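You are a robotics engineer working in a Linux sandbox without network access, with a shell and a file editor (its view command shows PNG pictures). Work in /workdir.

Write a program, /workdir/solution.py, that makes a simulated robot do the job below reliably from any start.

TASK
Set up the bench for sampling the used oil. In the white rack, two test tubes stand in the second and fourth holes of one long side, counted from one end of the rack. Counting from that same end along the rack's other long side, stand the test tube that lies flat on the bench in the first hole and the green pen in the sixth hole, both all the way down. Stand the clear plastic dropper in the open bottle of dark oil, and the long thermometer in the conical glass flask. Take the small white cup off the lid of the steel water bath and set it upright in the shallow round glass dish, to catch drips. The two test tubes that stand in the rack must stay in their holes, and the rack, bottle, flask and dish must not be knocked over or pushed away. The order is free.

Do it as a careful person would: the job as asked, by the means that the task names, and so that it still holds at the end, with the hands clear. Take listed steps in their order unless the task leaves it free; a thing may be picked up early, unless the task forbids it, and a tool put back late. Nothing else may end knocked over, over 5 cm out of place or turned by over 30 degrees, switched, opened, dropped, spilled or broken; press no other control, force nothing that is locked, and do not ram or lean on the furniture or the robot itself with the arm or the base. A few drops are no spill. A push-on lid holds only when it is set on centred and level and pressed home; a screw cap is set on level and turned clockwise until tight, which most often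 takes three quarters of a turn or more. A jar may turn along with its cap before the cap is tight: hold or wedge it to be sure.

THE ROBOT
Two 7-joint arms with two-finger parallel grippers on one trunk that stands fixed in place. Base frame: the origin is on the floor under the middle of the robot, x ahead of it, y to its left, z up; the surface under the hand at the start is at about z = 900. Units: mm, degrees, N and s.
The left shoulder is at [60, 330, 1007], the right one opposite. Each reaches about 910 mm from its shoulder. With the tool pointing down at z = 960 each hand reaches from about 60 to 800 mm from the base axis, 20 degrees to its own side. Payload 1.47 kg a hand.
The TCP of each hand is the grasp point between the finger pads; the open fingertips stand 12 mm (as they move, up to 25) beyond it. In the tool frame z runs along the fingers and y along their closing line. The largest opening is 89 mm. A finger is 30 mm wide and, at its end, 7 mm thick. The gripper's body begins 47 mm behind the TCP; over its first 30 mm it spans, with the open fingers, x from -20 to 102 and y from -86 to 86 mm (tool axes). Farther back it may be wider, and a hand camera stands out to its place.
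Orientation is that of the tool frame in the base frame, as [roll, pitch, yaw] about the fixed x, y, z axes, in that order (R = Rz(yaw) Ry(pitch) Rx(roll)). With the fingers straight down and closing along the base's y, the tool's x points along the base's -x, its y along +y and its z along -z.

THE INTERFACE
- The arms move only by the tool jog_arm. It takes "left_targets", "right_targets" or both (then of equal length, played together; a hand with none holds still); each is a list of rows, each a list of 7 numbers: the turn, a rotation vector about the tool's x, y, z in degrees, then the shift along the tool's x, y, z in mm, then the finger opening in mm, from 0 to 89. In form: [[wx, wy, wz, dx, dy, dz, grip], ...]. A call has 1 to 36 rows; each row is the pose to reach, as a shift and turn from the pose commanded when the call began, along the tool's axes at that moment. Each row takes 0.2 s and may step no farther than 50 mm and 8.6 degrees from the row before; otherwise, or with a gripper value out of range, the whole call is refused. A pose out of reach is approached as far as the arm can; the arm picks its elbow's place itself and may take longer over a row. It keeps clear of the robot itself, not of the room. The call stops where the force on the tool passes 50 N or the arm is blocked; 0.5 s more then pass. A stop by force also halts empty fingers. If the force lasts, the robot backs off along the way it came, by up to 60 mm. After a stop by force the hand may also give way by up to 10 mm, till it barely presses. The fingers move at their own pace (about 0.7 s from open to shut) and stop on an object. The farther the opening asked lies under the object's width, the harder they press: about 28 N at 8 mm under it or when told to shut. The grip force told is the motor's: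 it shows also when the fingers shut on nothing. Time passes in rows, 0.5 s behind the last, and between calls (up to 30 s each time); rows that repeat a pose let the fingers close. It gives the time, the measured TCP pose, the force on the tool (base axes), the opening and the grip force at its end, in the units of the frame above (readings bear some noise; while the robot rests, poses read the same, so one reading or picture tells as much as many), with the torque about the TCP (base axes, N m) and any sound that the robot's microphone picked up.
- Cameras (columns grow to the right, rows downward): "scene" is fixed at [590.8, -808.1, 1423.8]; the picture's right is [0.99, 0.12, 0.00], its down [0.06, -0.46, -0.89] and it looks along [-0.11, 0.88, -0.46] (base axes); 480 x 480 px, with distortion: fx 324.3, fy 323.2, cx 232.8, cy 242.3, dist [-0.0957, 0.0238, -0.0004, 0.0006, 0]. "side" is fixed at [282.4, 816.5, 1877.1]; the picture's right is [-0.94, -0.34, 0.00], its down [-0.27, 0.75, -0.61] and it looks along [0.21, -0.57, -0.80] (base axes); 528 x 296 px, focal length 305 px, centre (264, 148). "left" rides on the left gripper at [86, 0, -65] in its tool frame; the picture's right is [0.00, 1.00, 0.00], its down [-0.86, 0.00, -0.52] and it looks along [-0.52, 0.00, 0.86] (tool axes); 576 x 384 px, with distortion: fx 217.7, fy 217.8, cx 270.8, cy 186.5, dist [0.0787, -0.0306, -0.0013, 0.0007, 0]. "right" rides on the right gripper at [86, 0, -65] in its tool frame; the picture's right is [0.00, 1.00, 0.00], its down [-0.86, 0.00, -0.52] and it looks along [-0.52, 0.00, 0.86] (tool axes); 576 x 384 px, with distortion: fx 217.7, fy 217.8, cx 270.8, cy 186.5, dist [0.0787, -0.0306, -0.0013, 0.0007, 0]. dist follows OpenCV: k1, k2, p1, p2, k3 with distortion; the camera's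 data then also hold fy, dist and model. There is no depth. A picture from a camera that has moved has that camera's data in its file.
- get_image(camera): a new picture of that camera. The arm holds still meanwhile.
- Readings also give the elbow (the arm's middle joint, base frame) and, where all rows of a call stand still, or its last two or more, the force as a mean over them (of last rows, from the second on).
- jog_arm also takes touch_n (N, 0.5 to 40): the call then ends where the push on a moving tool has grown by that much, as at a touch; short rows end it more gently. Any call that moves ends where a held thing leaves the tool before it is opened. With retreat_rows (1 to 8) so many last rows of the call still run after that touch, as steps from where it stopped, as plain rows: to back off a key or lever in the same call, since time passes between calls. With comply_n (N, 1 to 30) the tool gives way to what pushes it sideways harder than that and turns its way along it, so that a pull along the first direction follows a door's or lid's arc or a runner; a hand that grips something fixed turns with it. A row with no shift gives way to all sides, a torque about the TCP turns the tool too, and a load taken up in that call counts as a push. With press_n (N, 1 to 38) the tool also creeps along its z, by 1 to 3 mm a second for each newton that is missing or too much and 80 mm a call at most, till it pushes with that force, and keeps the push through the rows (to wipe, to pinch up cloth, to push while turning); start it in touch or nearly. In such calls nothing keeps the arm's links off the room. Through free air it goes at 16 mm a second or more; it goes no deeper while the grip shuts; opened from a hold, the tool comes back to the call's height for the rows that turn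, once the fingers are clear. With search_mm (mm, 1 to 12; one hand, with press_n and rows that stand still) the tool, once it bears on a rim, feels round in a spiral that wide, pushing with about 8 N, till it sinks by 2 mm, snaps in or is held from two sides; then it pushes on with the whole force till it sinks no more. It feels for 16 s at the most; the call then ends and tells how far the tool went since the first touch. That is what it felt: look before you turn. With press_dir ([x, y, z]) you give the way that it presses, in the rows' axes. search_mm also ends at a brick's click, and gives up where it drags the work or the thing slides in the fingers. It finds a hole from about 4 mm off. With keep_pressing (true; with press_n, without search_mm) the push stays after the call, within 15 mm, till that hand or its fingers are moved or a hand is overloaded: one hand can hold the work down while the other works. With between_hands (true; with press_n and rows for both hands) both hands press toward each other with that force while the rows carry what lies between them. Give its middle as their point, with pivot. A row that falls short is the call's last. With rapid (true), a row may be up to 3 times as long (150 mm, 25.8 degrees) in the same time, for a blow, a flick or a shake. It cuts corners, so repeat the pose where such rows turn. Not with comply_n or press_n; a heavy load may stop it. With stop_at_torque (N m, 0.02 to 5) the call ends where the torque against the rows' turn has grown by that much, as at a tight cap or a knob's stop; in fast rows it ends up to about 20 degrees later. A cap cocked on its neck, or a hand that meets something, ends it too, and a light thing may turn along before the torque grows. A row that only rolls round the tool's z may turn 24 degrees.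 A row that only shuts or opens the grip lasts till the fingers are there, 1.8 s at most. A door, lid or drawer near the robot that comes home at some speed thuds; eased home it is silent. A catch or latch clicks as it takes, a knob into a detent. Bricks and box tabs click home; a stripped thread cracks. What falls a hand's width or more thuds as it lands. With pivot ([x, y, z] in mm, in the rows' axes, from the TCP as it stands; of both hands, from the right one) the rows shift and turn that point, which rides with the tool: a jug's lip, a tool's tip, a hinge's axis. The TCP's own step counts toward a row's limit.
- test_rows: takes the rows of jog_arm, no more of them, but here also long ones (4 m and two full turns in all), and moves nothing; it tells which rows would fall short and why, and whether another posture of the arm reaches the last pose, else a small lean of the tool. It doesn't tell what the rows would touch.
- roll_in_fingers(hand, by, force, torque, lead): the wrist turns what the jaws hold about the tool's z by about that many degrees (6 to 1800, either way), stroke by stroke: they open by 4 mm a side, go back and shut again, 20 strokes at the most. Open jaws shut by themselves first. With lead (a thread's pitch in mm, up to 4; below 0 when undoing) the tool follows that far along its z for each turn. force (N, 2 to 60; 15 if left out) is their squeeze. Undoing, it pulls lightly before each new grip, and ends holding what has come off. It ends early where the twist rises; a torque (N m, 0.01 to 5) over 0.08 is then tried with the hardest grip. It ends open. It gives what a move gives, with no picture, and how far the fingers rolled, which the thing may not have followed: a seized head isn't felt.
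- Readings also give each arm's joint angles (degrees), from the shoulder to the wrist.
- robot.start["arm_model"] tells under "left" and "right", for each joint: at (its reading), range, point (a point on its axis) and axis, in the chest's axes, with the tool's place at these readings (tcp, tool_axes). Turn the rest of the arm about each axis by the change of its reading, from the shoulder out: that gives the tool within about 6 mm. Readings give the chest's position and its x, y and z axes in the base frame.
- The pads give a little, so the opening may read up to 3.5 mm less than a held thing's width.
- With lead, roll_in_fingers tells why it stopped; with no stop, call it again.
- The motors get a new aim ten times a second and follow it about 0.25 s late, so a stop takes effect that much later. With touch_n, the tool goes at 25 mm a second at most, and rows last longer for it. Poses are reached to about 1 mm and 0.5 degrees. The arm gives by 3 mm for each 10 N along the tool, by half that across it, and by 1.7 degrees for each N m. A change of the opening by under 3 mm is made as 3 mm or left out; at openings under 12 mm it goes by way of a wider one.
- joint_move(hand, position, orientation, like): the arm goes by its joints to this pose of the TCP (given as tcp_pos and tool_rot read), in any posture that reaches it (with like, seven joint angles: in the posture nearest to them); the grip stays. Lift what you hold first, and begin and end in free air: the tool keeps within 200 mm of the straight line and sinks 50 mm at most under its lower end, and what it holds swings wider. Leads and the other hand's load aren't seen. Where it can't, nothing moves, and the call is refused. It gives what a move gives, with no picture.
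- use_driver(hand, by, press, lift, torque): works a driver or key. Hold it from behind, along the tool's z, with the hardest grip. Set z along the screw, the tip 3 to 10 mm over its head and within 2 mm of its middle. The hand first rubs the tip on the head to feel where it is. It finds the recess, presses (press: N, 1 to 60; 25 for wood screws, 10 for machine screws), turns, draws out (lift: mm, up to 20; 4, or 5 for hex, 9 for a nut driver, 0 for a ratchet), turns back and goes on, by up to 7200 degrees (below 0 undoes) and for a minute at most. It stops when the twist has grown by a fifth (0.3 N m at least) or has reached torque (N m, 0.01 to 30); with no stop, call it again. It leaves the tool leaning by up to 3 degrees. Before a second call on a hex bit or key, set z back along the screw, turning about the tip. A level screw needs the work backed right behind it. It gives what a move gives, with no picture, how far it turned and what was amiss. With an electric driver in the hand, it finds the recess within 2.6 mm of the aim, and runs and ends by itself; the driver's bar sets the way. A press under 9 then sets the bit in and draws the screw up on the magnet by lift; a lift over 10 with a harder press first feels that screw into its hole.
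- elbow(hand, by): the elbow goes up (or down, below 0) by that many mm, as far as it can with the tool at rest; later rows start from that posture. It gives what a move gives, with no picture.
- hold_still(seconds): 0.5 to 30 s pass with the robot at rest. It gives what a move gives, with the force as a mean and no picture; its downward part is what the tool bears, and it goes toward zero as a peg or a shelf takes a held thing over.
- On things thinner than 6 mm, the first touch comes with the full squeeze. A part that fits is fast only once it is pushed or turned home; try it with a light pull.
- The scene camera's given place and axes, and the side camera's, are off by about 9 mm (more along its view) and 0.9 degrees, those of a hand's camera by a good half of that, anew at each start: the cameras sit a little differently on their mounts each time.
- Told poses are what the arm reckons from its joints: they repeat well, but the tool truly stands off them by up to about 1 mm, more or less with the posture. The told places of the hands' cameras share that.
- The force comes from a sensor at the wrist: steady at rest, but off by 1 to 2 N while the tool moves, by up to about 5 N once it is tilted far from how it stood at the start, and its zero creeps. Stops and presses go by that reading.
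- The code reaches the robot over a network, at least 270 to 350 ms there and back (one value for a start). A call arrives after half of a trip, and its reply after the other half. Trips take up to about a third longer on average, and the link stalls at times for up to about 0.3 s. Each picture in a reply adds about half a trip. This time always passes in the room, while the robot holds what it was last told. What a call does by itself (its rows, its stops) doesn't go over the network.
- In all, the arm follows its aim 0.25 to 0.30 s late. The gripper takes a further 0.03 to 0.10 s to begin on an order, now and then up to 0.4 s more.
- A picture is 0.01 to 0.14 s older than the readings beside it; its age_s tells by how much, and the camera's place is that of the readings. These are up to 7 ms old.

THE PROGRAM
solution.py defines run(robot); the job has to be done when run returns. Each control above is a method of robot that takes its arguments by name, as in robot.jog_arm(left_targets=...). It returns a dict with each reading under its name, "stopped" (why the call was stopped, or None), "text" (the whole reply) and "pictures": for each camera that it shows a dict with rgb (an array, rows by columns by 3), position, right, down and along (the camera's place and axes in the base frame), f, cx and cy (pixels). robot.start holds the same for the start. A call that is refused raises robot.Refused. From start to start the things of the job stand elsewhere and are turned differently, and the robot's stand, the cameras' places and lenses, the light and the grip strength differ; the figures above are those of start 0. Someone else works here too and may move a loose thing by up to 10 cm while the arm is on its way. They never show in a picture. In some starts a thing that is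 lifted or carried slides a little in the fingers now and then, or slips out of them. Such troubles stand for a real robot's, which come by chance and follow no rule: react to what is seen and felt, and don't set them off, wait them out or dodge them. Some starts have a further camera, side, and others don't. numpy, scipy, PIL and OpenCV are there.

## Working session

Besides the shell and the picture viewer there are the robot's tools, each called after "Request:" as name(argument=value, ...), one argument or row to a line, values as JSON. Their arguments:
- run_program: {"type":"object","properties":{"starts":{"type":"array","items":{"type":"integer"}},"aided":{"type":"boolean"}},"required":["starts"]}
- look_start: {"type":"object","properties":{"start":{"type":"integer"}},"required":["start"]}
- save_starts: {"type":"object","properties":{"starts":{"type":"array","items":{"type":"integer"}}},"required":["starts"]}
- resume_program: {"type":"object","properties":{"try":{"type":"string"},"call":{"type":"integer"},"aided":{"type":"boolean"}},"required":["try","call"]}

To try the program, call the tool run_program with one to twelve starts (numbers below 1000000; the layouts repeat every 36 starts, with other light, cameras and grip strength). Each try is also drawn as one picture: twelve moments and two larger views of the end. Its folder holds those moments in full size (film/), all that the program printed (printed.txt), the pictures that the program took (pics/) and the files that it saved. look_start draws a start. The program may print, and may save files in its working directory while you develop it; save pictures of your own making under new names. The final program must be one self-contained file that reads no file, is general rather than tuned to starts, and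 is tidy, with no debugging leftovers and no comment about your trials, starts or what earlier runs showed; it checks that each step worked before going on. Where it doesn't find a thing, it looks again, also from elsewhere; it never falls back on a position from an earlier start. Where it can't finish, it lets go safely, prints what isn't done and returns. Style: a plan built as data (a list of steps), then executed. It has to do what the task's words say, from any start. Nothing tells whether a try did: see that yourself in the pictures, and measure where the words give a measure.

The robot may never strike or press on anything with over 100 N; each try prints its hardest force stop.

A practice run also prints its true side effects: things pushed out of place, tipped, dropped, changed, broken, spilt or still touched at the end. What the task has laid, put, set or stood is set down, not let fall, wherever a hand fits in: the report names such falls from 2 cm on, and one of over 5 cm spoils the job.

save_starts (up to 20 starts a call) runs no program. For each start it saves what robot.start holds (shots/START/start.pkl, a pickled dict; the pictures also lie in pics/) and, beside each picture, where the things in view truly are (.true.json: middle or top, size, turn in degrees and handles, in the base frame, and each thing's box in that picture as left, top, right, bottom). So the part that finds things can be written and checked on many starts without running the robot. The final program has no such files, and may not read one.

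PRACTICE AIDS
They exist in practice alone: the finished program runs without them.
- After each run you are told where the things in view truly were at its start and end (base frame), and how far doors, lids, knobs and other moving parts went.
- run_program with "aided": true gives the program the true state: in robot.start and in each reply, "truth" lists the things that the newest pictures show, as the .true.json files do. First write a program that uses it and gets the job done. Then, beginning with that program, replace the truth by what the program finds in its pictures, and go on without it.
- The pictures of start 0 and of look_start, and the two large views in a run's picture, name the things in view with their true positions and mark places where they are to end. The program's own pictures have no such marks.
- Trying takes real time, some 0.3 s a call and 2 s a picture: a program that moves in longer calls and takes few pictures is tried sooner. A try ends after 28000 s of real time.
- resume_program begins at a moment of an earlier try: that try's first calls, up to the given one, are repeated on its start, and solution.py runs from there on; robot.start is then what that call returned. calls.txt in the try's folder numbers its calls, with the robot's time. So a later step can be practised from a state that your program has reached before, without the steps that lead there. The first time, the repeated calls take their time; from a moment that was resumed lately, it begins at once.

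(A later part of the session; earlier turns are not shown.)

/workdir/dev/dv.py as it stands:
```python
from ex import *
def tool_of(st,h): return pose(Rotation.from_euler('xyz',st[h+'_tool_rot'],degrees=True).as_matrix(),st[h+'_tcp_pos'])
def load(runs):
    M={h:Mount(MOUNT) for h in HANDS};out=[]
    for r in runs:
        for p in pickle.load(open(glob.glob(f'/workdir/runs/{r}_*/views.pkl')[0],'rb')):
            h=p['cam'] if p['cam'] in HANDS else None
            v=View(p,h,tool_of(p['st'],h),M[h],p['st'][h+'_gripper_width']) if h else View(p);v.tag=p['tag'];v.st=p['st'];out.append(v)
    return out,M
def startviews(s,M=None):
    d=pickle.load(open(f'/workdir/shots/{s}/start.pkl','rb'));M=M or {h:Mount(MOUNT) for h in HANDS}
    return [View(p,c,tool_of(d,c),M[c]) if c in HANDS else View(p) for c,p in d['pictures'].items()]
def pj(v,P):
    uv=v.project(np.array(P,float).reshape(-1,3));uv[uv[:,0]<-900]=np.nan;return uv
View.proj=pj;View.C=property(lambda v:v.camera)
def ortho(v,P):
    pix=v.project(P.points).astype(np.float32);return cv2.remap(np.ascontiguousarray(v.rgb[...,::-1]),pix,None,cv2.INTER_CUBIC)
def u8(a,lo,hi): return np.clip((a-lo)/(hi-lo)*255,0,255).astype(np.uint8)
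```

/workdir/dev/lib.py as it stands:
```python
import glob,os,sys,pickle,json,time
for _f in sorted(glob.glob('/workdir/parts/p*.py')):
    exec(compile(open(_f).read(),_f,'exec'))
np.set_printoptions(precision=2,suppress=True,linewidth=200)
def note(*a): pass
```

```bash
cd /workdir; cat parts/p81_bench.py parts/p82_rings.py parts/p83_rods.py; cat dev/x7.py dev/x8.py dev/nt.sh
```

```text
# ---------------------------------------------------------------- finding the bench

# Dark lines of the furniture (bench frame): from, to, and the way to the brighter ground beside them.
FOOT_LINES = (((480, 297, 906), (880, 297, 906), (0, -16, 0)), ((620, -410, 904), (860, -410, 904), (0, 16, 0)))
LANDMARKS = (*FOOT_LINES, ((340, -756, 896), (560, -756, 896), (0, 10, 0)),
             ((335, 885, 930), (540, 830, 930), (0, -90, 0)), ((587, -565, 1066), (587, -500, 1066), (16, 0, 0)),
             *(((355, y, 300), (355, y, 800), (-25, side, 0)) for y in (520, -705) for side in (-45, 45)))
BATH_EDGES = (((460, 300, 912), (900, 300, 912)), ((455, 297, 1180), (900, 297, 1180)), ((458, 300, 912), (458, 300, 1180)),
              ((898, 299, 912), (898, 299, 1180)), ((455, 297, 1180), (455, 720, 1180)), ((455, 722, 1180), (655, 722, 1180)))


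def furniture_line(frames, start, end):
    points = placed(frames, np.linspace([*start, 0], [*end, 0], 16))[..., :3]
    return points, unit(points[:, -1:] - points[:, :1])


def line_contrast(view, frames, start, end, beside):
    """How much darker than its side a line of the furniture shows, for each of the bench's frames (n, 4, 4)."""
    points, tangents = furniture_line(frames, start, end)
    across = unit(np.cross(tangents, view.eye - points))
    across *= np.sign(across @ frames[0, :3, :3] @ beside)[..., None] * np.linalg.norm(beside)
    dark, bright = view.project(points), view.project(points + across)
    contrast = np.clip(view.read('light', bright) - view.read('light', dark), -0.25, 0.4)
    hidden = start[2] < 800 and apply(np.linalg.inv(frames[0]), view.eye)[0] > BENCH_EDGE - 20
    return (contrast * view.read('clear', dark) * view.read('clear', bright)).mean(1) * (not hidden)


def edge_evidence(view, points, tangents):
    """How clearly a picture has edges at these points and along these directions, from -1 to 1."""
    pixels = view.project(points)
    run = unit(view.project(points + tangents) - pixels)
    slope = view.read('slope', pixels)
    across, lengthwise = slope[..., 0] * run[..., 1] - slope[..., 1] * run[..., 0], (slope * run).sum(-1)
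    return (np.abs(across) - np.abs(lengthwise)) / (np.linalg.norm(slope, axis=-1) + 0.015) * view.read('clear', pixels)


def front_edge(views):
    """The turn and the distance of the longest straight step from dark to bright at the bench's level."""
    patch = Patch((300, 0, BENCH_Z), (1300, 1700), 5.0)
    di = dj = 0.0
    for view in views:
        light, cover = patch.lay(view, 'light')
        a, b = slopes(blur(light, 1.5))
        worth = cv2.erode(cover, np.ones((7, 7))) / (np.hypot(a, b) + 0.06) * (1.0 if view.hand else 0.3)
        di, dj = di + a * worth, dj + b * worth
    flat, best = patch.points[..., :2].reshape(-1, 2), (-np.inf, 0, 0)
    for yaw in np.arange(-70.0, 70.1, 0.25):
        inward, lengthwise = heading(yaw)[:2], heading(yaw + 90)[:2]
        votes = (di * inward[0] + dj * inward[1] - np.abs(di * lengthwise[0] + dj * lengthwise[1])).ravel()
        sums = np.histogram(flat @ inward, 140, (0, 700), weights=votes)[0]
        where, height = summit(ndimage.gaussian_filter1d(sums, 1.0))
        best = max(best, (height, yaw, 5 * where + 2.5))
    return best[1:]


def find_bench(views, earlier=None):
    """The bench's frame: its front edge gives the turn and the distance, the landmarks the place along it.

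    With an earlier finding, it is only refined."""
    yaw, distance = front_edge(views)
    rotation = turn(UP, yaw)
    if earlier is None:
        shifts = np.arange(-700.0, 700.0, 4.0)
    else:
        shifts = (apply(earlier, [600, 0, 0]) @ rotation)[1] + np.arange(-30.0, 30.0, 2.0)
    frames = np.array([pose(rotation, rotation @ [distance - BENCH_EDGE, y, 0]) for y in shifts])
    votes = sum(line_contrast(view, frames, *line) for view in views if view.hand for line in LANDMARKS)
    if earlier is None:
        edges = sum(edge_evidence(view, *furniture_line(frames, *edge)).mean(1) for view in views for edge in BATH_EDGES)
        votes += 0.4 * ndimage.gaussian_filter1d(edges, 4.0)
    return frames[ndimage.gaussian_filter1d(votes, 1.5).argmax()]
# ---------------------------------------------------------------- finding round things by their rims

@dataclass(frozen=True)
class Ring:
    z: float
    radius: float
    beside: float       # how far to each side of the line the ground is sampled
    contrast: float     # by how much the line is typically darker than that


RINGS = {
    'bottle': (Ring(1015.0, 18.0, 5.0, 0.35),),
    'flask': (Ring(1041.0, 16.7, 2.6, 0.07), Ring(1043.0, 18.0, 5.5, 0.07)),
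    'dish': (Ring(912.0, 42.5, 4.5, 0.05),),
    'cup on the lid': (Ring(1207.0, 13.5, 3.0, -0.12),),
    'cup': (Ring(923.0, 13.5, 3.0, -0.06),),
    'standing tube': (Ring(1053.0, 8.3, 2.4, 0.07),),
}


def ridge(middle, one, other, contrast):
    """From -1 to 1: how clearly the middle is lower than both of its sides (higher, if contrast is below 0)."""
    step = np.abs((one - other) / contrast)
    return np.tanh(((one + other) / 2 - middle) / contrast - np.maximum(0.25 * step, 0.6 * step - 0.7))


def ring_map(patch, view, ring, screens=()):
    """How much each place of the patch looks like the middle of the ring, and how much the view counts there."""
    light, cover = patch.lay(view, 'light', screens)
    light = blur(light, max(0.6, 0.2 * ring.beside / patch.step))
    worth = cover * view.worth(patch.points, min(0.9 * ring.beside + 0.8, 4.5))
    ahead = patch.ahead
    outward = circle(24)[0]
    lines = [ridge(light, ahead(light, ring.beside * out), ahead(light, -ring.beside * out), ring.contrast)
             for out in outward[:12]]
    score = weight = 0.0
    for k, out in enumerate(outward):
        line = np.maximum(lines[k % 12], -0.4) - 0.7 * np.maximum(lines[(k + 6) % 12], 0)
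        score, weight = score + ahead(line * worth, ring.radius * out), weight + ahead(worth, ring.radius * out)
    return score / 24, weight / 24


def fused(maps, step):
    """The weighted mean of several views' scores, which may disagree about a place by a few mm."""
    slack = cv2.getStructuringElement(cv2.MORPH_ELLIPSE, (2 * int(4 / step) + 1,) * 2)
    total = sum((0.75 * cv2.dilate(score, slack) + 0.25 * score) * weight for score, weight in maps)
    return total / (sum(weight ** 2 for _, weight in maps) + 0.15)


def search_ring(views, name, centre, size, yaw=0.0, screens=(), allowed=None):
    """The likeliest middle of a thing's rim within a patch about the centre, and its score."""
    step, found = 1.0 if np.max(size) < 320 else 2.0, []
    for ring in RINGS[name]:
        border = ring.radius + ring.beside + 2 * step
        patch = Patch(np.r_[centre[:2], ring.z], np.add(size, 2 * border), step, yaw)
        score = fused([ring_map(patch, view, ring, screens) for view in views], step)
        if allowed is not None:
            score = np.where(allowed(patch.points), score, -1)
        found.append(patch.highest(score, border))
    return max(found, key=lambda f: f[1])


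def find_standing_tubes(views, frame):
    """The rack with its holes counted from the end by the standing tubes, and by how much that reading leads."""
    rims = [search_ring(views, 'standing tube', hole, 22) for hole in apply(frame, HOLES)]
    readings = []
    for end, side in product((1, -1), (1, -1)):
        pair = [rims[6 * (side > 0) + (k - 1 if end > 0 else 6 - k)] for k in (2, 4)]
        rack = Rack(frame @ pose(np.diag([end, end, 1]), 0), side * end)
        readings.append((pair[0][1] + pair[1][1], rack))
    readings.sort(key=lambda reading: -reading[0])
    return readings[0][1], readings[0][0] - readings[1][0]
# ---------------------------------------------------------------- finding rods

@dataclass(frozen=True)
class Stroke:
    """A line in a rod's look: a 'band' on its axis, its two 'sides', a 'ring' round it, or a 'cap' over an end."""
    shape: str
    span: tuple         # from and to, in mm from the foot
    radius: float
    beside: float       # how far to each side of the line the ground is sampled
    layer: str
    contrast: float     # by how much the line is typically lower than that, in this layer
    weight: float       # below 0: the line must not be there
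    wide: bool = False  # whether it serves to look for the rod over a wide area


LOOKS = {
    'test tube': (Stroke('sides', (12, 143), 7.3, 3.0, 'light', 0.03, 3, True),
                  Stroke('band', (12, 143), 2.0, 7.6, 'light', -0.035, 3, True),
                  Stroke('ring', (149.0, 149.0), 8.0, 3.5, 'light', 0.09, 4),
                  Stroke('ring', (149.0, 149.0), 20.0, 3.5, 'light', 0.09, -4),
                  Stroke('cap', (9, 2), 7.0, 3.0, 'light', 0.04, 0.7),
                  Stroke('ring', (1.0, 1.0), 8.0, 3.5, 'light', 0.12, -2),
                  Stroke('band', (-18, -4), 2.0, 7.6, 'light', -0.035, -1),
                  Stroke('band', (156, 170), 2.0, 7.6, 'light', -0.035, -1)),
    'dropper': (Stroke('band', (30, 148), 1.0, 10.0, 'green', -0.016, 4, True),
                Stroke('band', (6, 32), 0.5, 5.0, 'light', 0.04, 1),
                Stroke('band', (45, 105), 2.8, 7.0, 'light', 0.04, 1.5),
                Stroke('sides', (117, 145), 5.3, 3.5, 'light', 0.04, 2),
                Stroke('cap', (148, 154), 5.0, 3.5, 'light', 0.05, 1),
                Stroke('band', (-18, -3), 0.5, 5.0, 'light', 0.05, -0.7),
                Stroke('band', (160, 176), 1.0, 10.0, 'green', -0.016, -1)),
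    'pen': (Stroke('band', (55, 130), 2.0, 9.0, 'green', -0.25, 3, True),
            Stroke('band', (21, 51), 2.5, 8.0, 'light', 0.9, 2),
            Stroke('band', (22, 48), 1.0, 9.0, 'green', -0.2, -1),
            Stroke('band', (-4, 14), 0.0, 9.0, 'light', 0.9, -1),
            Stroke('band', (138, 152), 0.0, 9.0, 'green', -0.25, -1)),
    'thermometer': (Stroke('band', (110, 268), 1.5, 10.0, 'green', -0.014, 3, True),
                    Stroke('sides', (25, 268), 4.5, 3.0, 'light', 0.06, 2, True),
                    Stroke('band', (4, 14), 1.0, 8.0, 'green', 0.15, 2.5),
                    Stroke('band', (275, 284), 3.0, 11.0, 'warm', -0.3, 3.5)),
}
PIECE = 5  # so many neighbouring points of a stroke are averaged against the picture's grain


@lru_cache(maxsize=None)
def probes(stroke):
    """A stroke's points: how far along the rod, and their offsets and directions as (across, toward the eye, lengthwise).

    The first half of them lie on one side of the rod, the second half on the other."""
    start, end = stroke.span
    along_rod = np.full(PIECE, start)
    if stroke.shape == 'ring':
        angles = np.linspace(-64.0, 64.0, PIECE)
        outward, tangents = heading(angles), heading(angles + 90)
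    elif stroke.shape == 'cap':
        angles = np.linspace(20.0, 84.0, PIECE)
        outward, tangents = (heading(a)[:, [0, 2, 1]] * [1, 1, np.sign(end - start)] for a in (angles, angles + 90))
    else:
        along_rod = np.linspace(start, end, PIECE * (1 + int((end - start) / 24)))
        outward, tangents = heading(0.0 * along_rod), np.tile(UP, (len(along_rod), 1))
    return np.tile(along_rod, 2), *(np.concatenate([v, v * [-1, 1, 1]]) for v in (stroke.radius * outward, tangents))


def likeness(view, strokes, feet, axes, hidden=None):
    """For rod poses (n, 3): how much the view shows these strokes there, and how much of them it covers."""
    total = cover = 0.0
    for stroke in strokes:
        along_rod, offsets, tangents = probes(stroke)
        points = feet[:, None] + along_rod[:, None] * axes[:, None]
        sight = unit(view.eye - points)
        across = unit(np.cross(axes[:, None], sight))
        lengthwise = np.cross(sight, across) if stroke.shape == 'cap' else axes[:, None]
        basis = (across, np.cross(across, axes[:, None]), lengthwise)
        middle = points + sum(offsets[:, k, None] * basis[k] for k in range(3))
        aside = stroke.beside * unit(np.cross(sum(tangents[:, k, None] * basis[k] for k in range(3)), sight))
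        ground = points if stroke.shape == 'band' else middle
        pixels = view.project(np.stack([middle, ground + aside, ground - aside]))
        seen = (view.read('clear', pixels) > 0.99).all(0) & (True if hidden is None else ~hidden(points))
        pieces = (len(feet), 2, -1, PIECE)
        values = (view.read(stroke.layer, pixels) * seen).reshape(3, *pieces).mean(-1)
        share = seen.reshape(pieces).mean(-1)
        halves = (np.maximum(ridge(*values / (share + 1e-6), stroke.contrast), -0.5) * share).mean(2)
        value = 0.5 * (halves.min(1) + halves.mean(1))
        total = total + stroke.weight * (value if stroke.weight > 0 else np.maximum(value, 0))
        cover = cover + max(stroke.weight, 0) * seen.mean(1)
    whole = sum(max(stroke.weight, 0) for stroke in strokes)
    return total / whole, cover / whole


def fit_lying(view, name, rod, screens, rough=False):
    """Refines a lying rod's place, known to a few mm or only roughly: the rod, its likeness and its cover."""
    half = RODS[name].length / 2
    middle, direction = rod.at(half), bearing(rod.axis)
    marks = np.arange(-3 * half - 20, 3 * half + 20, 4.0)
    screened = view.screened(rod.at(half + marks), screens)

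    def hidden(points):
        return np.interp((points - rod.at(half)) @ rod.axis, marks, screened) > 0.5

    look, body = LOOKS[name], [stroke for stroke in LOOKS[name] if stroke.wide]
    sliding, fine, tilt = np.arange(-0.7 * half, 0.7 * half, 1.5), np.arange(-1.0, 1.1, 0.5), 75 / half
    if rough:
        stages = [(body, [0], np.arange(-6.0, 6.1, 1.5), tilt * np.arange(-4.5, 4.6, 1.5)), (body, sliding[::4], [0], [0]),
                  (body, [0], 2 * fine, 2 * tilt * fine), (look, sliding, [0], [0]), (look, 2 * fine, 2 * fine, [0])]
    else:
        stages = [(look, np.arange(-12.0, 12.1), np.arange(-5.0, 5.1), 3 * tilt * fine)]
    stages += [(look, [0], fine, 1.2 * tilt * fine), (look, fine, fine, [0])]
    for strokes, *steps in stages:
        ahead, aside, turned = np.array(list(product(*steps)), float).T
        middles = middle + ahead[:, None] * heading(direction) + aside[:, None] * heading(direction + 90)
        axes = heading(direction + turned)
        score, cover = likeness(view, strokes, middles - half * axes, axes, hidden)
        best = np.argmax(score / (cover + 0.3) - (2e-4 if rough else 2e-3) * (np.abs(ahead) + np.abs(aside) + np.abs(turned)))
        middle, direction = middles[best], direction + turned[best]
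    return lying(name, middle, direction), float(score[best]), float(cover[best])


def weigh_rod(views, name, rod, screens):
    """What the best views make of a rod that may lie either way round: the rod, its score and its lead."""
    points = rod.at(np.linspace(0, RODS[name].length, 9))
    worths = [view.worth(points, 4.0).mean() * (view.sees(points) & ~view.screened(points, screens)).mean() ** 2
              for view in views]
    order = [k for k in np.argsort(worths)[::-1][:5] if worths[k] > max(0.5 * max(worths), 0.1)]
    readings = [(0.0, rod)]
    for way in (rod, rod.reversed(RODS[name].length)) if order else ():
        fits = [fit_lying(views[k], name, way, screens, True) for k in order]
        weights = [worths[k] ** 2 for k in order]
        score = np.dot(weights, [fit[1] for fit in fits]) / (np.dot(weights, [fit[2] for fit in fits]) + 0.1)
        readings.append((float(score), fits[np.argmax([w * fit[1] for w, fit in zip(weights, fits)])][0]))
    readings.sort(key=lambda reading: -reading[0])
    return readings[0][1], readings[0][0], readings[0][0] - readings[min(1, len(order))][0]


def line_maps(patch, view, strokes, directions, screens, allowed):
    """For each direction, how much each place looks like a piece of the rod; and how much the view counts there."""
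    cover = patch.lay(view, 'light', screens)[1] * allowed
    worth = np.float32(cv2.erode(cover, np.ones((5, 5))) * view.worth(patch.points, 3.6))
    maps = np.zeros((len(directions), *patch.shape), np.float32)
    x, y, width, height = cv2.boundingRect(np.uint8(worth > 0.2))
    window = np.s_[y:y + height, x:x + width]
    for stroke in strokes if min(width, height) > 10 else ():
        image = patch.lay(view, stroke.layer)[0][window]
        image = blur(image, 0.7) if stroke.shape == 'band' else image
        for k, direction in enumerate(directions):
            smooth, aside = patch.mean_along(image, 24.0 * heading(direction)), heading(direction + 90)
            line = np.maximum(ridge(smooth, patch.ahead(smooth, stroke.beside * aside),
                                    patch.ahead(smooth, -stroke.beside * aside), 0.6 * stroke.contrast), -0.1)
            if stroke.shape == 'sides':
                line = cv2.dilate(line, cv2.getStructuringElement(cv2.MORPH_CROSS, (3, 3)))
                line = np.minimum(patch.ahead(line, stroke.radius * aside), patch.ahead(line, -stroke.radius * aside))
            maps[k][window] += line * worth[window] / len(strokes)
    for k, direction in enumerate(directions if min(width, height) > 10 else ()):
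        maps[k][window] = cv2.dilate(patch.mean_along(maps[k][window], 60.0 * heading(direction)), np.ones((3, 3)))
    return maps, worth


def search_rod(views, name, centre, size, yaw, screens, allowed):
    """The likeliest lying rod within a patch about the centre: the rod, its score, and the lead of that way round."""
    kind, strokes = RODS[name], [stroke for stroke in LOOKS[name] if stroke.wide]
    patch = Patch(np.r_[centre[:2], BENCH_Z + kind.height], size, 2.0, yaw)
    directions, free = np.arange(0.0, 180.0, 5.0), np.float32(allowed(patch.points))
    total, weight = np.zeros((len(directions), *patch.shape), np.float32), 0.15
    for view in views:
        maps, worth = line_maps(patch, view, strokes, directions, screens, free)
        total += maps * worth
        weight = weight + worth ** 2
    length = strokes[0].span[1] - strokes[0].span[0]
    score = np.array([patch.mean_along(m / weight, (length - 40) * heading(d)) for m, d in zip(total, directions)])
    best, found = score.max(0) * free, []
    for _ in range(4):
        i, j = np.unravel_index(best.argmax(), best.shape)
        rod = lying(name, patch.at((i, j)), directions[score[:, i, j].argmax()])
        best[Capsule(rod.foot, rod.at(kind.length), 16.0).distance(patch.points) < 0] = -1
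        rod, value, lead = weigh_rod(views, name, rod, screens)
        room_for_it = min(allowed(rod.at(np.linspace(0, kind.length, 12))).mean() / 0.7, 1.0)
        found.append((rod, value * room_for_it, lead))
    return max(found, key=lambda f: f[1])


def standing_likeness(view, name, into, mouth, floor):
    """How much the view shows the rod standing in this mouth, whichever way it leans."""
    play = {'rack': (4.0, 5.0), 'bottle': (9.0, 24.0), 'flask': (10.0, 34.0)}[into]  # at the mouth and at the floor
    ways = np.concatenate([share * circle(count)[0] for share, count in ((0, 1), (0.35, 10), (0.7, 20), (1.0, 32))])
    shifts = np.array([[x, y, 0] for x in (-2.5, 0, 2.5) for y in (-2.5, 0, 2.5)])
    feet = (np.r_[mouth[:2], floor] - play[1] * ways + shifts[:, None]).reshape(-1, 3)
    axes = np.tile(unit(sum(play) * ways + (mouth[2] - floor) * UP), (len(shifts), 1))
    score, cover = likeness(view, LOOKS[name], feet, axes, lambda points: points[..., 2] < mouth[2] + 2)
    return float((score / (cover + 0.1)).max())
from dry import *
os.chdir('/tmp')
for n in (26,32):
    K.clear();K.update(true_places(LAY[n]),room=room_of(n));TAP[:]=[Tap(Dry(n))];W.clear();w=Worker(TAP[0]);quick(w)
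    rim=K['cup'];b=w.bench;b.places['cup']=rim
    print(n,rim,apply(np.linalg.inv(K['room']),rim),np.linalg.norm(rim-SHOULDER['right']),w.choose_cup_grasp())
    solids=b.solids(('cup',));res=[]
    az0=bearing(rim-SHOULDER['right'])
    for (hx,hz) in ((0,10),(-5,8),(-5,5),(-8,5),(-10,3)):
      for roll in (0,-8,8,-15,15):
        best=None
        for tilt in range(56,82,2):
          for az in az0+np.arange(-15,16,3):
            c,s,ah=np.cos(np.radians(tilt)),np.sin(np.radians(tilt)),heading(float(az))
            Rm=turn(ah,roll)@tool_axes(c*ah+s*UP,s*ah-c*UP);T=pose(Rm,rim-Rm@np.array([hx,0,TIP-hz]))
            g=float(gap(placed(T[None],hand_spheres(44.)),solids)[0])
            if best and g<=best[0]: continue
            q=postures('right',T,7.0);q=q[joint_margin(q)>4]
            if len(q): best=(round(g,1),tilt,round(az-az0),int(q[:,3].max()))
        print('  ',(hx,hz),roll,best,end='')
      print()
from dry import *
os.chdir('/tmp')
for n in (32,):
    K.clear();K.update(true_places(LAY[n]),room=room_of(n));TAP[:]=[Tap(Dry(n))];W.clear();w=Worker(TAP[0]);quick(w)
    rim=K['cup'];b=w.bench;b.places['cup']=rim;solids=b.solids(('cup',))
    for tilt in (64,65,66,67,68):
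        g=CupGrasp(tilt,True);out=[]
        for way in cup_ways(b,rim,g):
            r=w.rate('right',[way],('cup',),EASY_POSTURE)
            if r: out.append('%d:g%.1f c%.0f'%(way[2],gap(placed(way[1][2][None],hand_spheres(44.)),solids)[0],r[0]))
        print(tilt,out)
# notes of a run, compact
cut -d' ' -f2,4- /workdir/runs/$(printf %03d ${1%.*})_start${1#*.}/notes.txt | grep -E "${2:-.}" | sed 's/test tube/tube/; s/thermometer/ther/; s/dropper/drop/; s/left to go/LEFT/' | tr '\n' '|'; echo
```

```bash
cd /workdir; bash dev/nt.sh 21.472 | tail -60; cat dev/dry.py
```

```text
v14 rack 0.63|v17 standing tubes 0.82|v17 bottle e1.2 0.54 1.0|v17 flask e2.0 0.48 1.0|v17 dish e0.7 0.47 1.0|v17 pen e-0,-1.6,-1d 0.80 0.27|v17 ther e-3,1.2,-0d 0.73 0.19|v17 drop e-4,-0.8,0d 0.72 0.37|v17 tube e0,0.4,0d 0.63 0.16|v18 over bottle 0.48 0.48|v19 over flask 0.54 0.54|v19 grasp tube 20.6 right g122 p0|v20 lies tube e-2,1.9,0d 0.76|v21 lies tube e-0,0.4,-0d 0.93|v21 grip tube -1.4 16.0|v22 stands rack e0.7 0.65 0.55|v23 over rack 0.00 0.06|v24 LEFT tube 0.00 -3.2|v25 in place tube 0.27|v26 over bottle 0.49 0.49|v27 over flask 0.53 0.53|v27 grasp pen 16.7 right g104 p12|v28 lies pen e-3,-1.1,-1d 0.84|v29 lies pen e-6,-2.1,-1d 0.69|v29 grip pen -1.4 12.0|v29 STOP stopped (right hand): the held thing left the tool; the commanded pose is now the measured one|v29 SETBACK Dropped stopped (right hand): the held thing left the tool; the commanded pose is now the measured one|v31 pen e0,1.3,2d 0.73 0.28|v32 over bottle 0.50 0.50|v33 over flask 0.54 0.54|v33 grasp pen 25.8 right g114 p0|v34 lies pen e-0,0.7,1d 0.71|v35 lies pen e-1,0.1,1d 0.70|v35 grip pen -1.3 10.1|v36 stands rack e0.9 0.56 1.3|v37 over rack 0.01 0.02|v38 LEFT pen 0.00 -0.30|v39 in place pen 0.43|v39 grasp drop 25.7 right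 g137 p0|v40 lies drop e-1,0.2,0d 0.78|v41 lies drop e-2,0.2,1d 0.61|v41 grip drop -1.2 12.9|v42 stands bottle e1.5 0.62 2.7|v43 over bottle 0.00 0.04|v44 LEFT drop 0.00 -0.40|v45 in place drop 0.41|v46 cup e1.5 0.71 1.0|v46 cup left 45|v47 stands cup e1.3 0.72|v48 stands cup e1.2 0.75|v48 grip cup -0.22 0.52 29.1|v49 stands dish e2.5 0.67 2.9|v50 over dish 0.00 0.11|v50 LEFT cup -1.7|v51 in place cup 0.59|v52 over bottle -1.0 0.10|v52 grasp ther 18.4 right g195 p12|v53 lies ther e-2,0.7,-1d 0.91|v54 lies ther e-2,0.7,-1d 0.84|v54 grip ther -1.3 10.9|v54 STOP stopped (right hand): the held thing left the tool; the commanded pose is now the measured one|v54 SETBACK Dropped stopped (right hand): the held thing left the tool; the commanded pose is now the measured one|v56 ther e1,3.3,-0d 0.72 0.25|v56 grasp ther inf None None|v56 shift ther inf None None|v56 SETBACK Setback there is no way to take the ther|v58 ther e1,1.3,-0d 0.82 0.41|v58 grasp ther inf None None|v58 shift ther inf None None|v58 SETBACK Setback there is no way to take the ther|v60 ther e1,1.5,-0d 0.87 0.43|v60 grasp ther inf None None|v60 shift ther inf None None|v60 SETBACK Setback there is no way to take the ther|v62 ther e-0,1.2,-0d 0.87 0.49|v62 grasp ther inf None None|v62 shift ther inf None None|v62 SETBACK Setback there is no way to take the ther|v64 ther e-0,1.6,-0d 0.86 0.42|v64 grasp ther inf None None|v64 shift ther inf None None|v64 SETBACK Setback there is no way to take the ther|
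# kinematic stand-in for the robot, with the truth for eyes, to check the planning
import re
from aid import *
import aid
class Dry:
    class Refused(Exception): pass
    def __init__(s,n):
        s.start=pickle.load(open(f'/workdir/shots/{n}/start.pkl','rb'));s.start['truth']=LAY[n];s.q={h:np.array(s.start[h+'_joint angles']) for h in HANDS};s.w={h:89 for h in HANDS};s.t=0;s.last={}
    def rd(s,st=None):
        r={'time':round(s.t),'stopped':st}
        for h in HANDS:
            T=link_frames(h,s.q[h])[7]
            with warnings.catch_warnings():
                warnings.simplefilter('ignore');e=Rotation.from_matrix(T[:3,:3]).as_euler('xyz',degrees=True)
            r.update({h+'_tcp_pos':T[:3,3],h+'_tool_rot':e,h+'_joint angles':s.q[h],h+'_gripper_width':s.w[h],h+'_wrist_force':[0,0,0]})
        return r
    def hold_still(s,seconds): return s.rd()
    def get_image(s,camera): return {'pictures':{camera:s.start['pictures'][camera]}}
    def joint_move(s,hand,position,orientation,like): s.t+=1.3+np.abs(s.q[hand]-like).max()/45;s.q[hand]=np.array(like);return s.rd()
    def jog_arm(s,touch_n=None,**k):
        (key,rows),=k.items();h=key.split('_')[0];T=link_frames(h,s.q[h])[7];rows=np.array(rows)
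        if touch_n and len(rows)>2: rows=rows[:-(1 if not(W[0].hold and W[0].hold.rod and len(rows)>20) else 7)]
        tr,ok=follow(h,[s.q[h]],[T@pose(Rotation.from_rotvec(r[:3],degrees=True).as_matrix(),r[3:6]) for r in rows]);s.q[h]=tr[0,-1];s.t+=.8+.2*len(rows)
        if not ok[0]: lib.note('follow not ok',str(s.q[h].round()))
        g=rows[-1,6];s.w[h]=29 if g==24 else g if g>12 else 13;return s.rd()
K={}
def search(s,name,views,centre=None,size=None):
    p=s.bench.places.get(name,K[name])
    if name=='cup' and centre is not None and np.linalg.norm((centre-p)[:2])>np.max(size)/2+5: return centre,0.,1.
    sees=max(float(v.worth(middle_of(name,p),3.6)*(v.sees(middle_of(name,p)))) for v in views)
    return p,.8*(sees>.3),1.
Worker.search=search
Worker.sight=lambda s,n,v,z:(s.bench.places[n],.8)
Worker.seen_lying=lambda s,v,n:s.bench.places[n]
Worker.sight_rack=lambda s,v,f:True
lib.search_ring=lambda *a:(None,.8);lib.standing_likeness=lambda *a:.8
lib.fit_mount_to_fingers=lambda v:None;lib.refit_mounts=lambda m:{}
lib.search_rack=lambda *a:(K['rack'].frame,.8);lib.find_standing_tubes=lambda *a:(K['rack'],.8)
lib.find_bench=lambda *a:K['room']
def quick(s):
    s.bench.unseen=[];s.bench.places.update({k:v for k,v in K.items() if k not in('room','cup')})
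if __name__=='__main__':
  os.makedirs(f'/tmp/dry{os.getpid()}',exist_ok=True);os.chdir(f'/tmp/dry{os.getpid()}')
  if 'q' in os.environ.get('M',''): Worker.get_bearings=quick
  if 'c' in os.environ.get('M',''): lib.PLAN[:]=[p for p in lib.PLAN if p.thing=='cup']
  for n in eval(sys.argv[1]):
    if n==11: continue
    K.clear();K.update(true_places(LAY[n]),room=room_of(n))
    aid.start_no=lambda:n;print('==',n,flush=True);run(Dry(n))
    print(' '.join('['+' '.join(x.split()[3:])+']' for x in NOTES if re.search(os.environ.get('G','grasp|shift|cup (l|r|N)|follow'),x)),NOTES[-1].split()[1:3],flush=True)
```

```bash
cd /workdir; ls runs/021_start472; cat dev/aid.py; cat dev/w6.py
```

```text
calls.pkl
calls.txt
film
film.png
mounts.pkl
notes.txt
pics
printed.txt
solution.py
views.pkl
from truthy import *
import lib,traceback
class Tap:
    """records calls and pictures"""
    def __init__(s,robot):
        s.robot=robot;s.start=robot.start;s.Refused=robot.Refused;s.calls=[];s.truth=robot.start.get('truth');s.n=0;s.time=0
    def __getattr__(s,n):
        def f(**k):
            t=time.time();h=W and W[0].hold;drop=False
            if h and h.name in DROP and n in('jog_arm','joint_move') and 'touch_n' not in k:
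                DROP[h.name]-=1
                if DROP[h.name]<=0:
                    del DROP[h.name];drop=True;key=h.hand+'_targets'
                    if key in k: k[key]=k[key][:int(RNG.integers(1,len(k[key])+1))]
            try:
                r=getattr(s.robot,n)(**k)
                if drop:
                    z=r[h.hand+'_tcp_pos'];wd=r[h.hand+'_gripper_width']
                    s.robot.jog_arm(**{h.hand+'_targets':[[0,0,0,0,0,0,wd+22]]*4});r=s.robot.jog_arm(**{h.hand+'_targets':[[0,0,0,0,0,0,0]]*6})
                    r['stopped']='the held thing left the tool';lib.note('LETFALL',h.name,str(z),str([(t['centre'],t.get('yaw'),t.get('tilt')) for t in r.get('truth',[]) if NAMES.get(t['name'],t['name'])==h.name and (h.name!='test tube' or abs(t['centre'][2]-979)>1)]))
            except s.robot.Refused as e: s.calls.append((n,k,{'refused':str(e)},None,0));lib.note('refused',n,str(e)[:40]);raise
            s.truth=r.get('truth',s.truth);s.n+=1;s.time=r.get('time',s.time)
            s.calls.append((n,k,{a:b for a,b in r.items() if a not in('pictures','truth')},r.get('truth'),time.time()-t))
            if r.get('stopped') and 'as was asked' not in r['stopped']: lib.note('STOP',r['stopped'][:160])
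            return r
        return f
def start_no(): return int(os.getcwd().split('start')[-1])
LOG=[];NOTES=[];TAP=[];DROP={};RNG=np.random.default_rng(start_no() if 'start' in os.getcwd() else 0)
_view=Arms.view
def view(self,camera,picture):
    v=_view(self,camera,picture);tap=TAP[0]
    LOG.append(dict(picture=picture,hand=v.hand,tool=v.tool,opening=v.opening,load=v.load,truth=tap.truth,call=tap.n,joints={h:self.joints(h) for h in HANDS},hold=bool(W) and W[0].hold and dict(name=W[0].hold.name,grasp=W[0].hold.grasp,rod=W[0].hold.rod),tag=' '.join(f.name for f in traceback.extract_stack()[-7:-2])));return v
Arms.view=view
W=[];_init=Worker.__init__
def init(s,r): _init(s,r);W.append(s)
Worker.__init__=init
def fmt(name,x):
    T=true_places(TAP[0].truth or LAY[start_no()%36]) if name else {}
    if isinstance(x,Rack):
        t=true_places(LAY[start_no()%36])['rack'];return 'e%.1f'%max(np.linalg.norm(x.hole(k,False)-t.hole(k,False)) for k in(1,6))
    if isinstance(x,Rod):
        if name not in T: return 'e?'
        b=T[name];d=middle_of(name,x)-middle_of(name,b);return 'e%.0f,%.1f,%.0fd'%(d@b.axis,d@np.cross(UP,b.axis),wrap(bearing(x.axis)-bearing(b.axis)))
    if isinstance(x,np.ndarray): return 'e%.1f'%np.linalg.norm((x-T[name])[:2]) if name in T else 'e?'
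    if isinstance(x,Grasp): return 'g%.0f p%.0f%s%s'%(x.grip,x.pitch,' cf'*x.camera_at_foot,' r%.0f'%x.roll if x.roll else '')
    if isinstance(x,CupGrasp): return '%d%s'%(x.tilt,{15:'',5:'c',0:'e'}[x.from_edge])
    if isinstance(x,float): return '%.2f'%x if abs(x)<1 else '%.1f'%x
    return str(x)
def note(*a):
    name=next((x for x in a if isinstance(x,str) and x in SURE),None)
    NOTES.append('%d v%d t%.0f '%(TAP[0].n,len(LOG)-1,TAP[0].time)+' '.join(fmt(name,x) for x in a))
    open('notes.txt','w').write('\n'.join(NOTES)+'\n')
    if a[0]=='SETBACK' and not isinstance(a[2],Trouble): print(''.join(traceback.format_exception(a[2]))[-700:])
    if a[0] in('SETBACK','missed','LETFALL') and 'left the tool' not in NOTES[-1] or a[0]=='STOP' and 'left the tool' not in NOTES[-1]: print(NOTES[-1][:130])
lib.note=note
class loud(suppress):
    def __exit__(s,t,v,tb):
        if t and not issubclass(t,Trouble): print(''.join(traceback.format_exception(v))[-700:])
        return super().__exit__(t,v,tb)
lib.suppress=loud
def run(robot):
    tap=Tap(robot);TAP[:]=[tap];W.clear();LOG.clear();NOTES.clear();t0=time.time()
    try: lib.run(tap)
    finally:
        pickle.dump(LOG,open('views.pkl','wb'));pickle.dump(tap.calls,open('calls.pkl','wb'))
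        if W: pickle.dump({h:W[0].arms.mounts[h].change for h in HANDS},open('mounts.pkl','wb'))
        print('real',round(time.time()-t0),'in calls',round(sum(c[4] for c in tap.calls)))
from dry import *
os.chdir('/tmp')
def setup(n):
    K.clear();K.update(true_places(LAY[n]),room=room_of(n));TAP[:]=[Tap(Dry(n))];W.clear();w=Worker(TAP[0]);quick(w);return w
def done(w,name):
    for p in lib.PLAN:
        if p.thing==name: return p.into
        w.bench.places.pop(p.thing,None)
        if p.thing!='cup': w.bench.stood[p.thing]=p.into
if __name__=='__main__':
  for n,name,c,yaw in ((10,'thermometer',[866,-148],-3),(20,'pen',[788,-57],10)):
    w=setup(n);into=done(w,name);rod=w.bench.places[name]=lying(name,c,yaw);print(name,rod.foot,rod.at(RODS[name].length),[w.bench.places['rack'].hole(k,s)[:2] for k in(1,6) for s in (0,1)],w.bench.places['flask'])
    for hand in HANDS:
        for cost,g in shifting_grasps(name):
            ways=grasp_ways(w.bench,hand,name,rod,g)
            if ways: print(hand,g,len(ways),(w.rate(hand,ways,(name,),EASY_POSTURE) or [None])[0])
```

```bash
cd /workdir/dev; cat truthy.py | head -60; cat > y1.py <<'E'
from w6 import *
calls=pickle.load(open('/workdir/runs/021_start472/calls.pkl','rb'))
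tr=[c[3] for c in calls if c[3]][-1]
for t in tr: print(t['name'],t.get('centre'),t.get('yaw'),t.get('tilt'))
E
python y1.py
```

```text
from dv import *
NAMES={'pen':'pen','dropper':'dropper','lab thermometer':'thermometer','used engine oil bottle':'bottle','conical flask':'flask','petri dish':'dish','small white cup':'cup','test tube rack':'rack'}
def tdir(t):
    return heading(t['yaw'])*np.cos(np.radians(t['tilt']))+UP*np.sin(np.radians(t['tilt']))
def true_rod(name,t):
    d=tdir(t)*(1 if name in('test tube','thermometer') else -1)
    return Rod(np.array(t['centre'])-d*RODS[name].length/2,d)
def true_places(things,old=None):
    P=dict(old or {});rk=[np.array(t['top']) for t in things if t['name']=='rk'];st=[]
    for t in things:
        n=NAMES.get(t['name'])
        if t['name']=='test tube':
            if abs(t['tilt'])<45 : n='test tube'
            else: st.append(np.array(t['centre']))
        if n in RODS: P[n]=true_rod(n,t)
        elif n in VESSELS: P[n]=np.r_[t['centre'][:2],VESSELS[n].rim_z]
        elif n=='cup': P[n]=np.r_[t['centre'][:2],t['foot_top_z'][1]]
    if len(rk)==2 and len(st)>=2 and 'rack' not in P:
        mid=(rk[0]+rk[1])/2;u=unit(rk[1]-rk[0]);m=np.mean(st[:2],0)
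        if (m-mid)@u>0: u=-u
        n=np.cross(UP,u);side=int(np.sign((m-mid)@n))
        P['rack']=Rack(pose(turn(UP,bearing(u)),np.r_[(mid+16*side*n)[:2],HOLE_LEVEL]),side)
    return P
def true_bench(s):
    b=Bench(room_of(s));b.places=true_places(LAY[s%36]);b.unseen=[];return b
pen [673.0, -194.0, 969.0] -30.0 102
rk None -81.0 None
dropper [461.0, -267.0, 981.0] 68.0 93
used engine oil bottle [464.0, -264.0, 966.0] -95.0 0
lab thermometer [746.0, -203.0, 906.0] 60.0 0
conical flask [810.0, -243.0, 972.0] -64.0 0
test tube [652.0, -47.0, 979.0] 161.0 96
rk None -81.0 None
small white cup [360.0, 414.0, 915.0] 134.0 0
petri dish [360.0, 411.0, 907.0] 87.0 0
test tube [690.0, -71.0, 979.0] 150.0 92
test tube [699.0, -130.0, 979.0] 150.0 92
air pump knob [418.0, 753.0, 1004.0] None None
```

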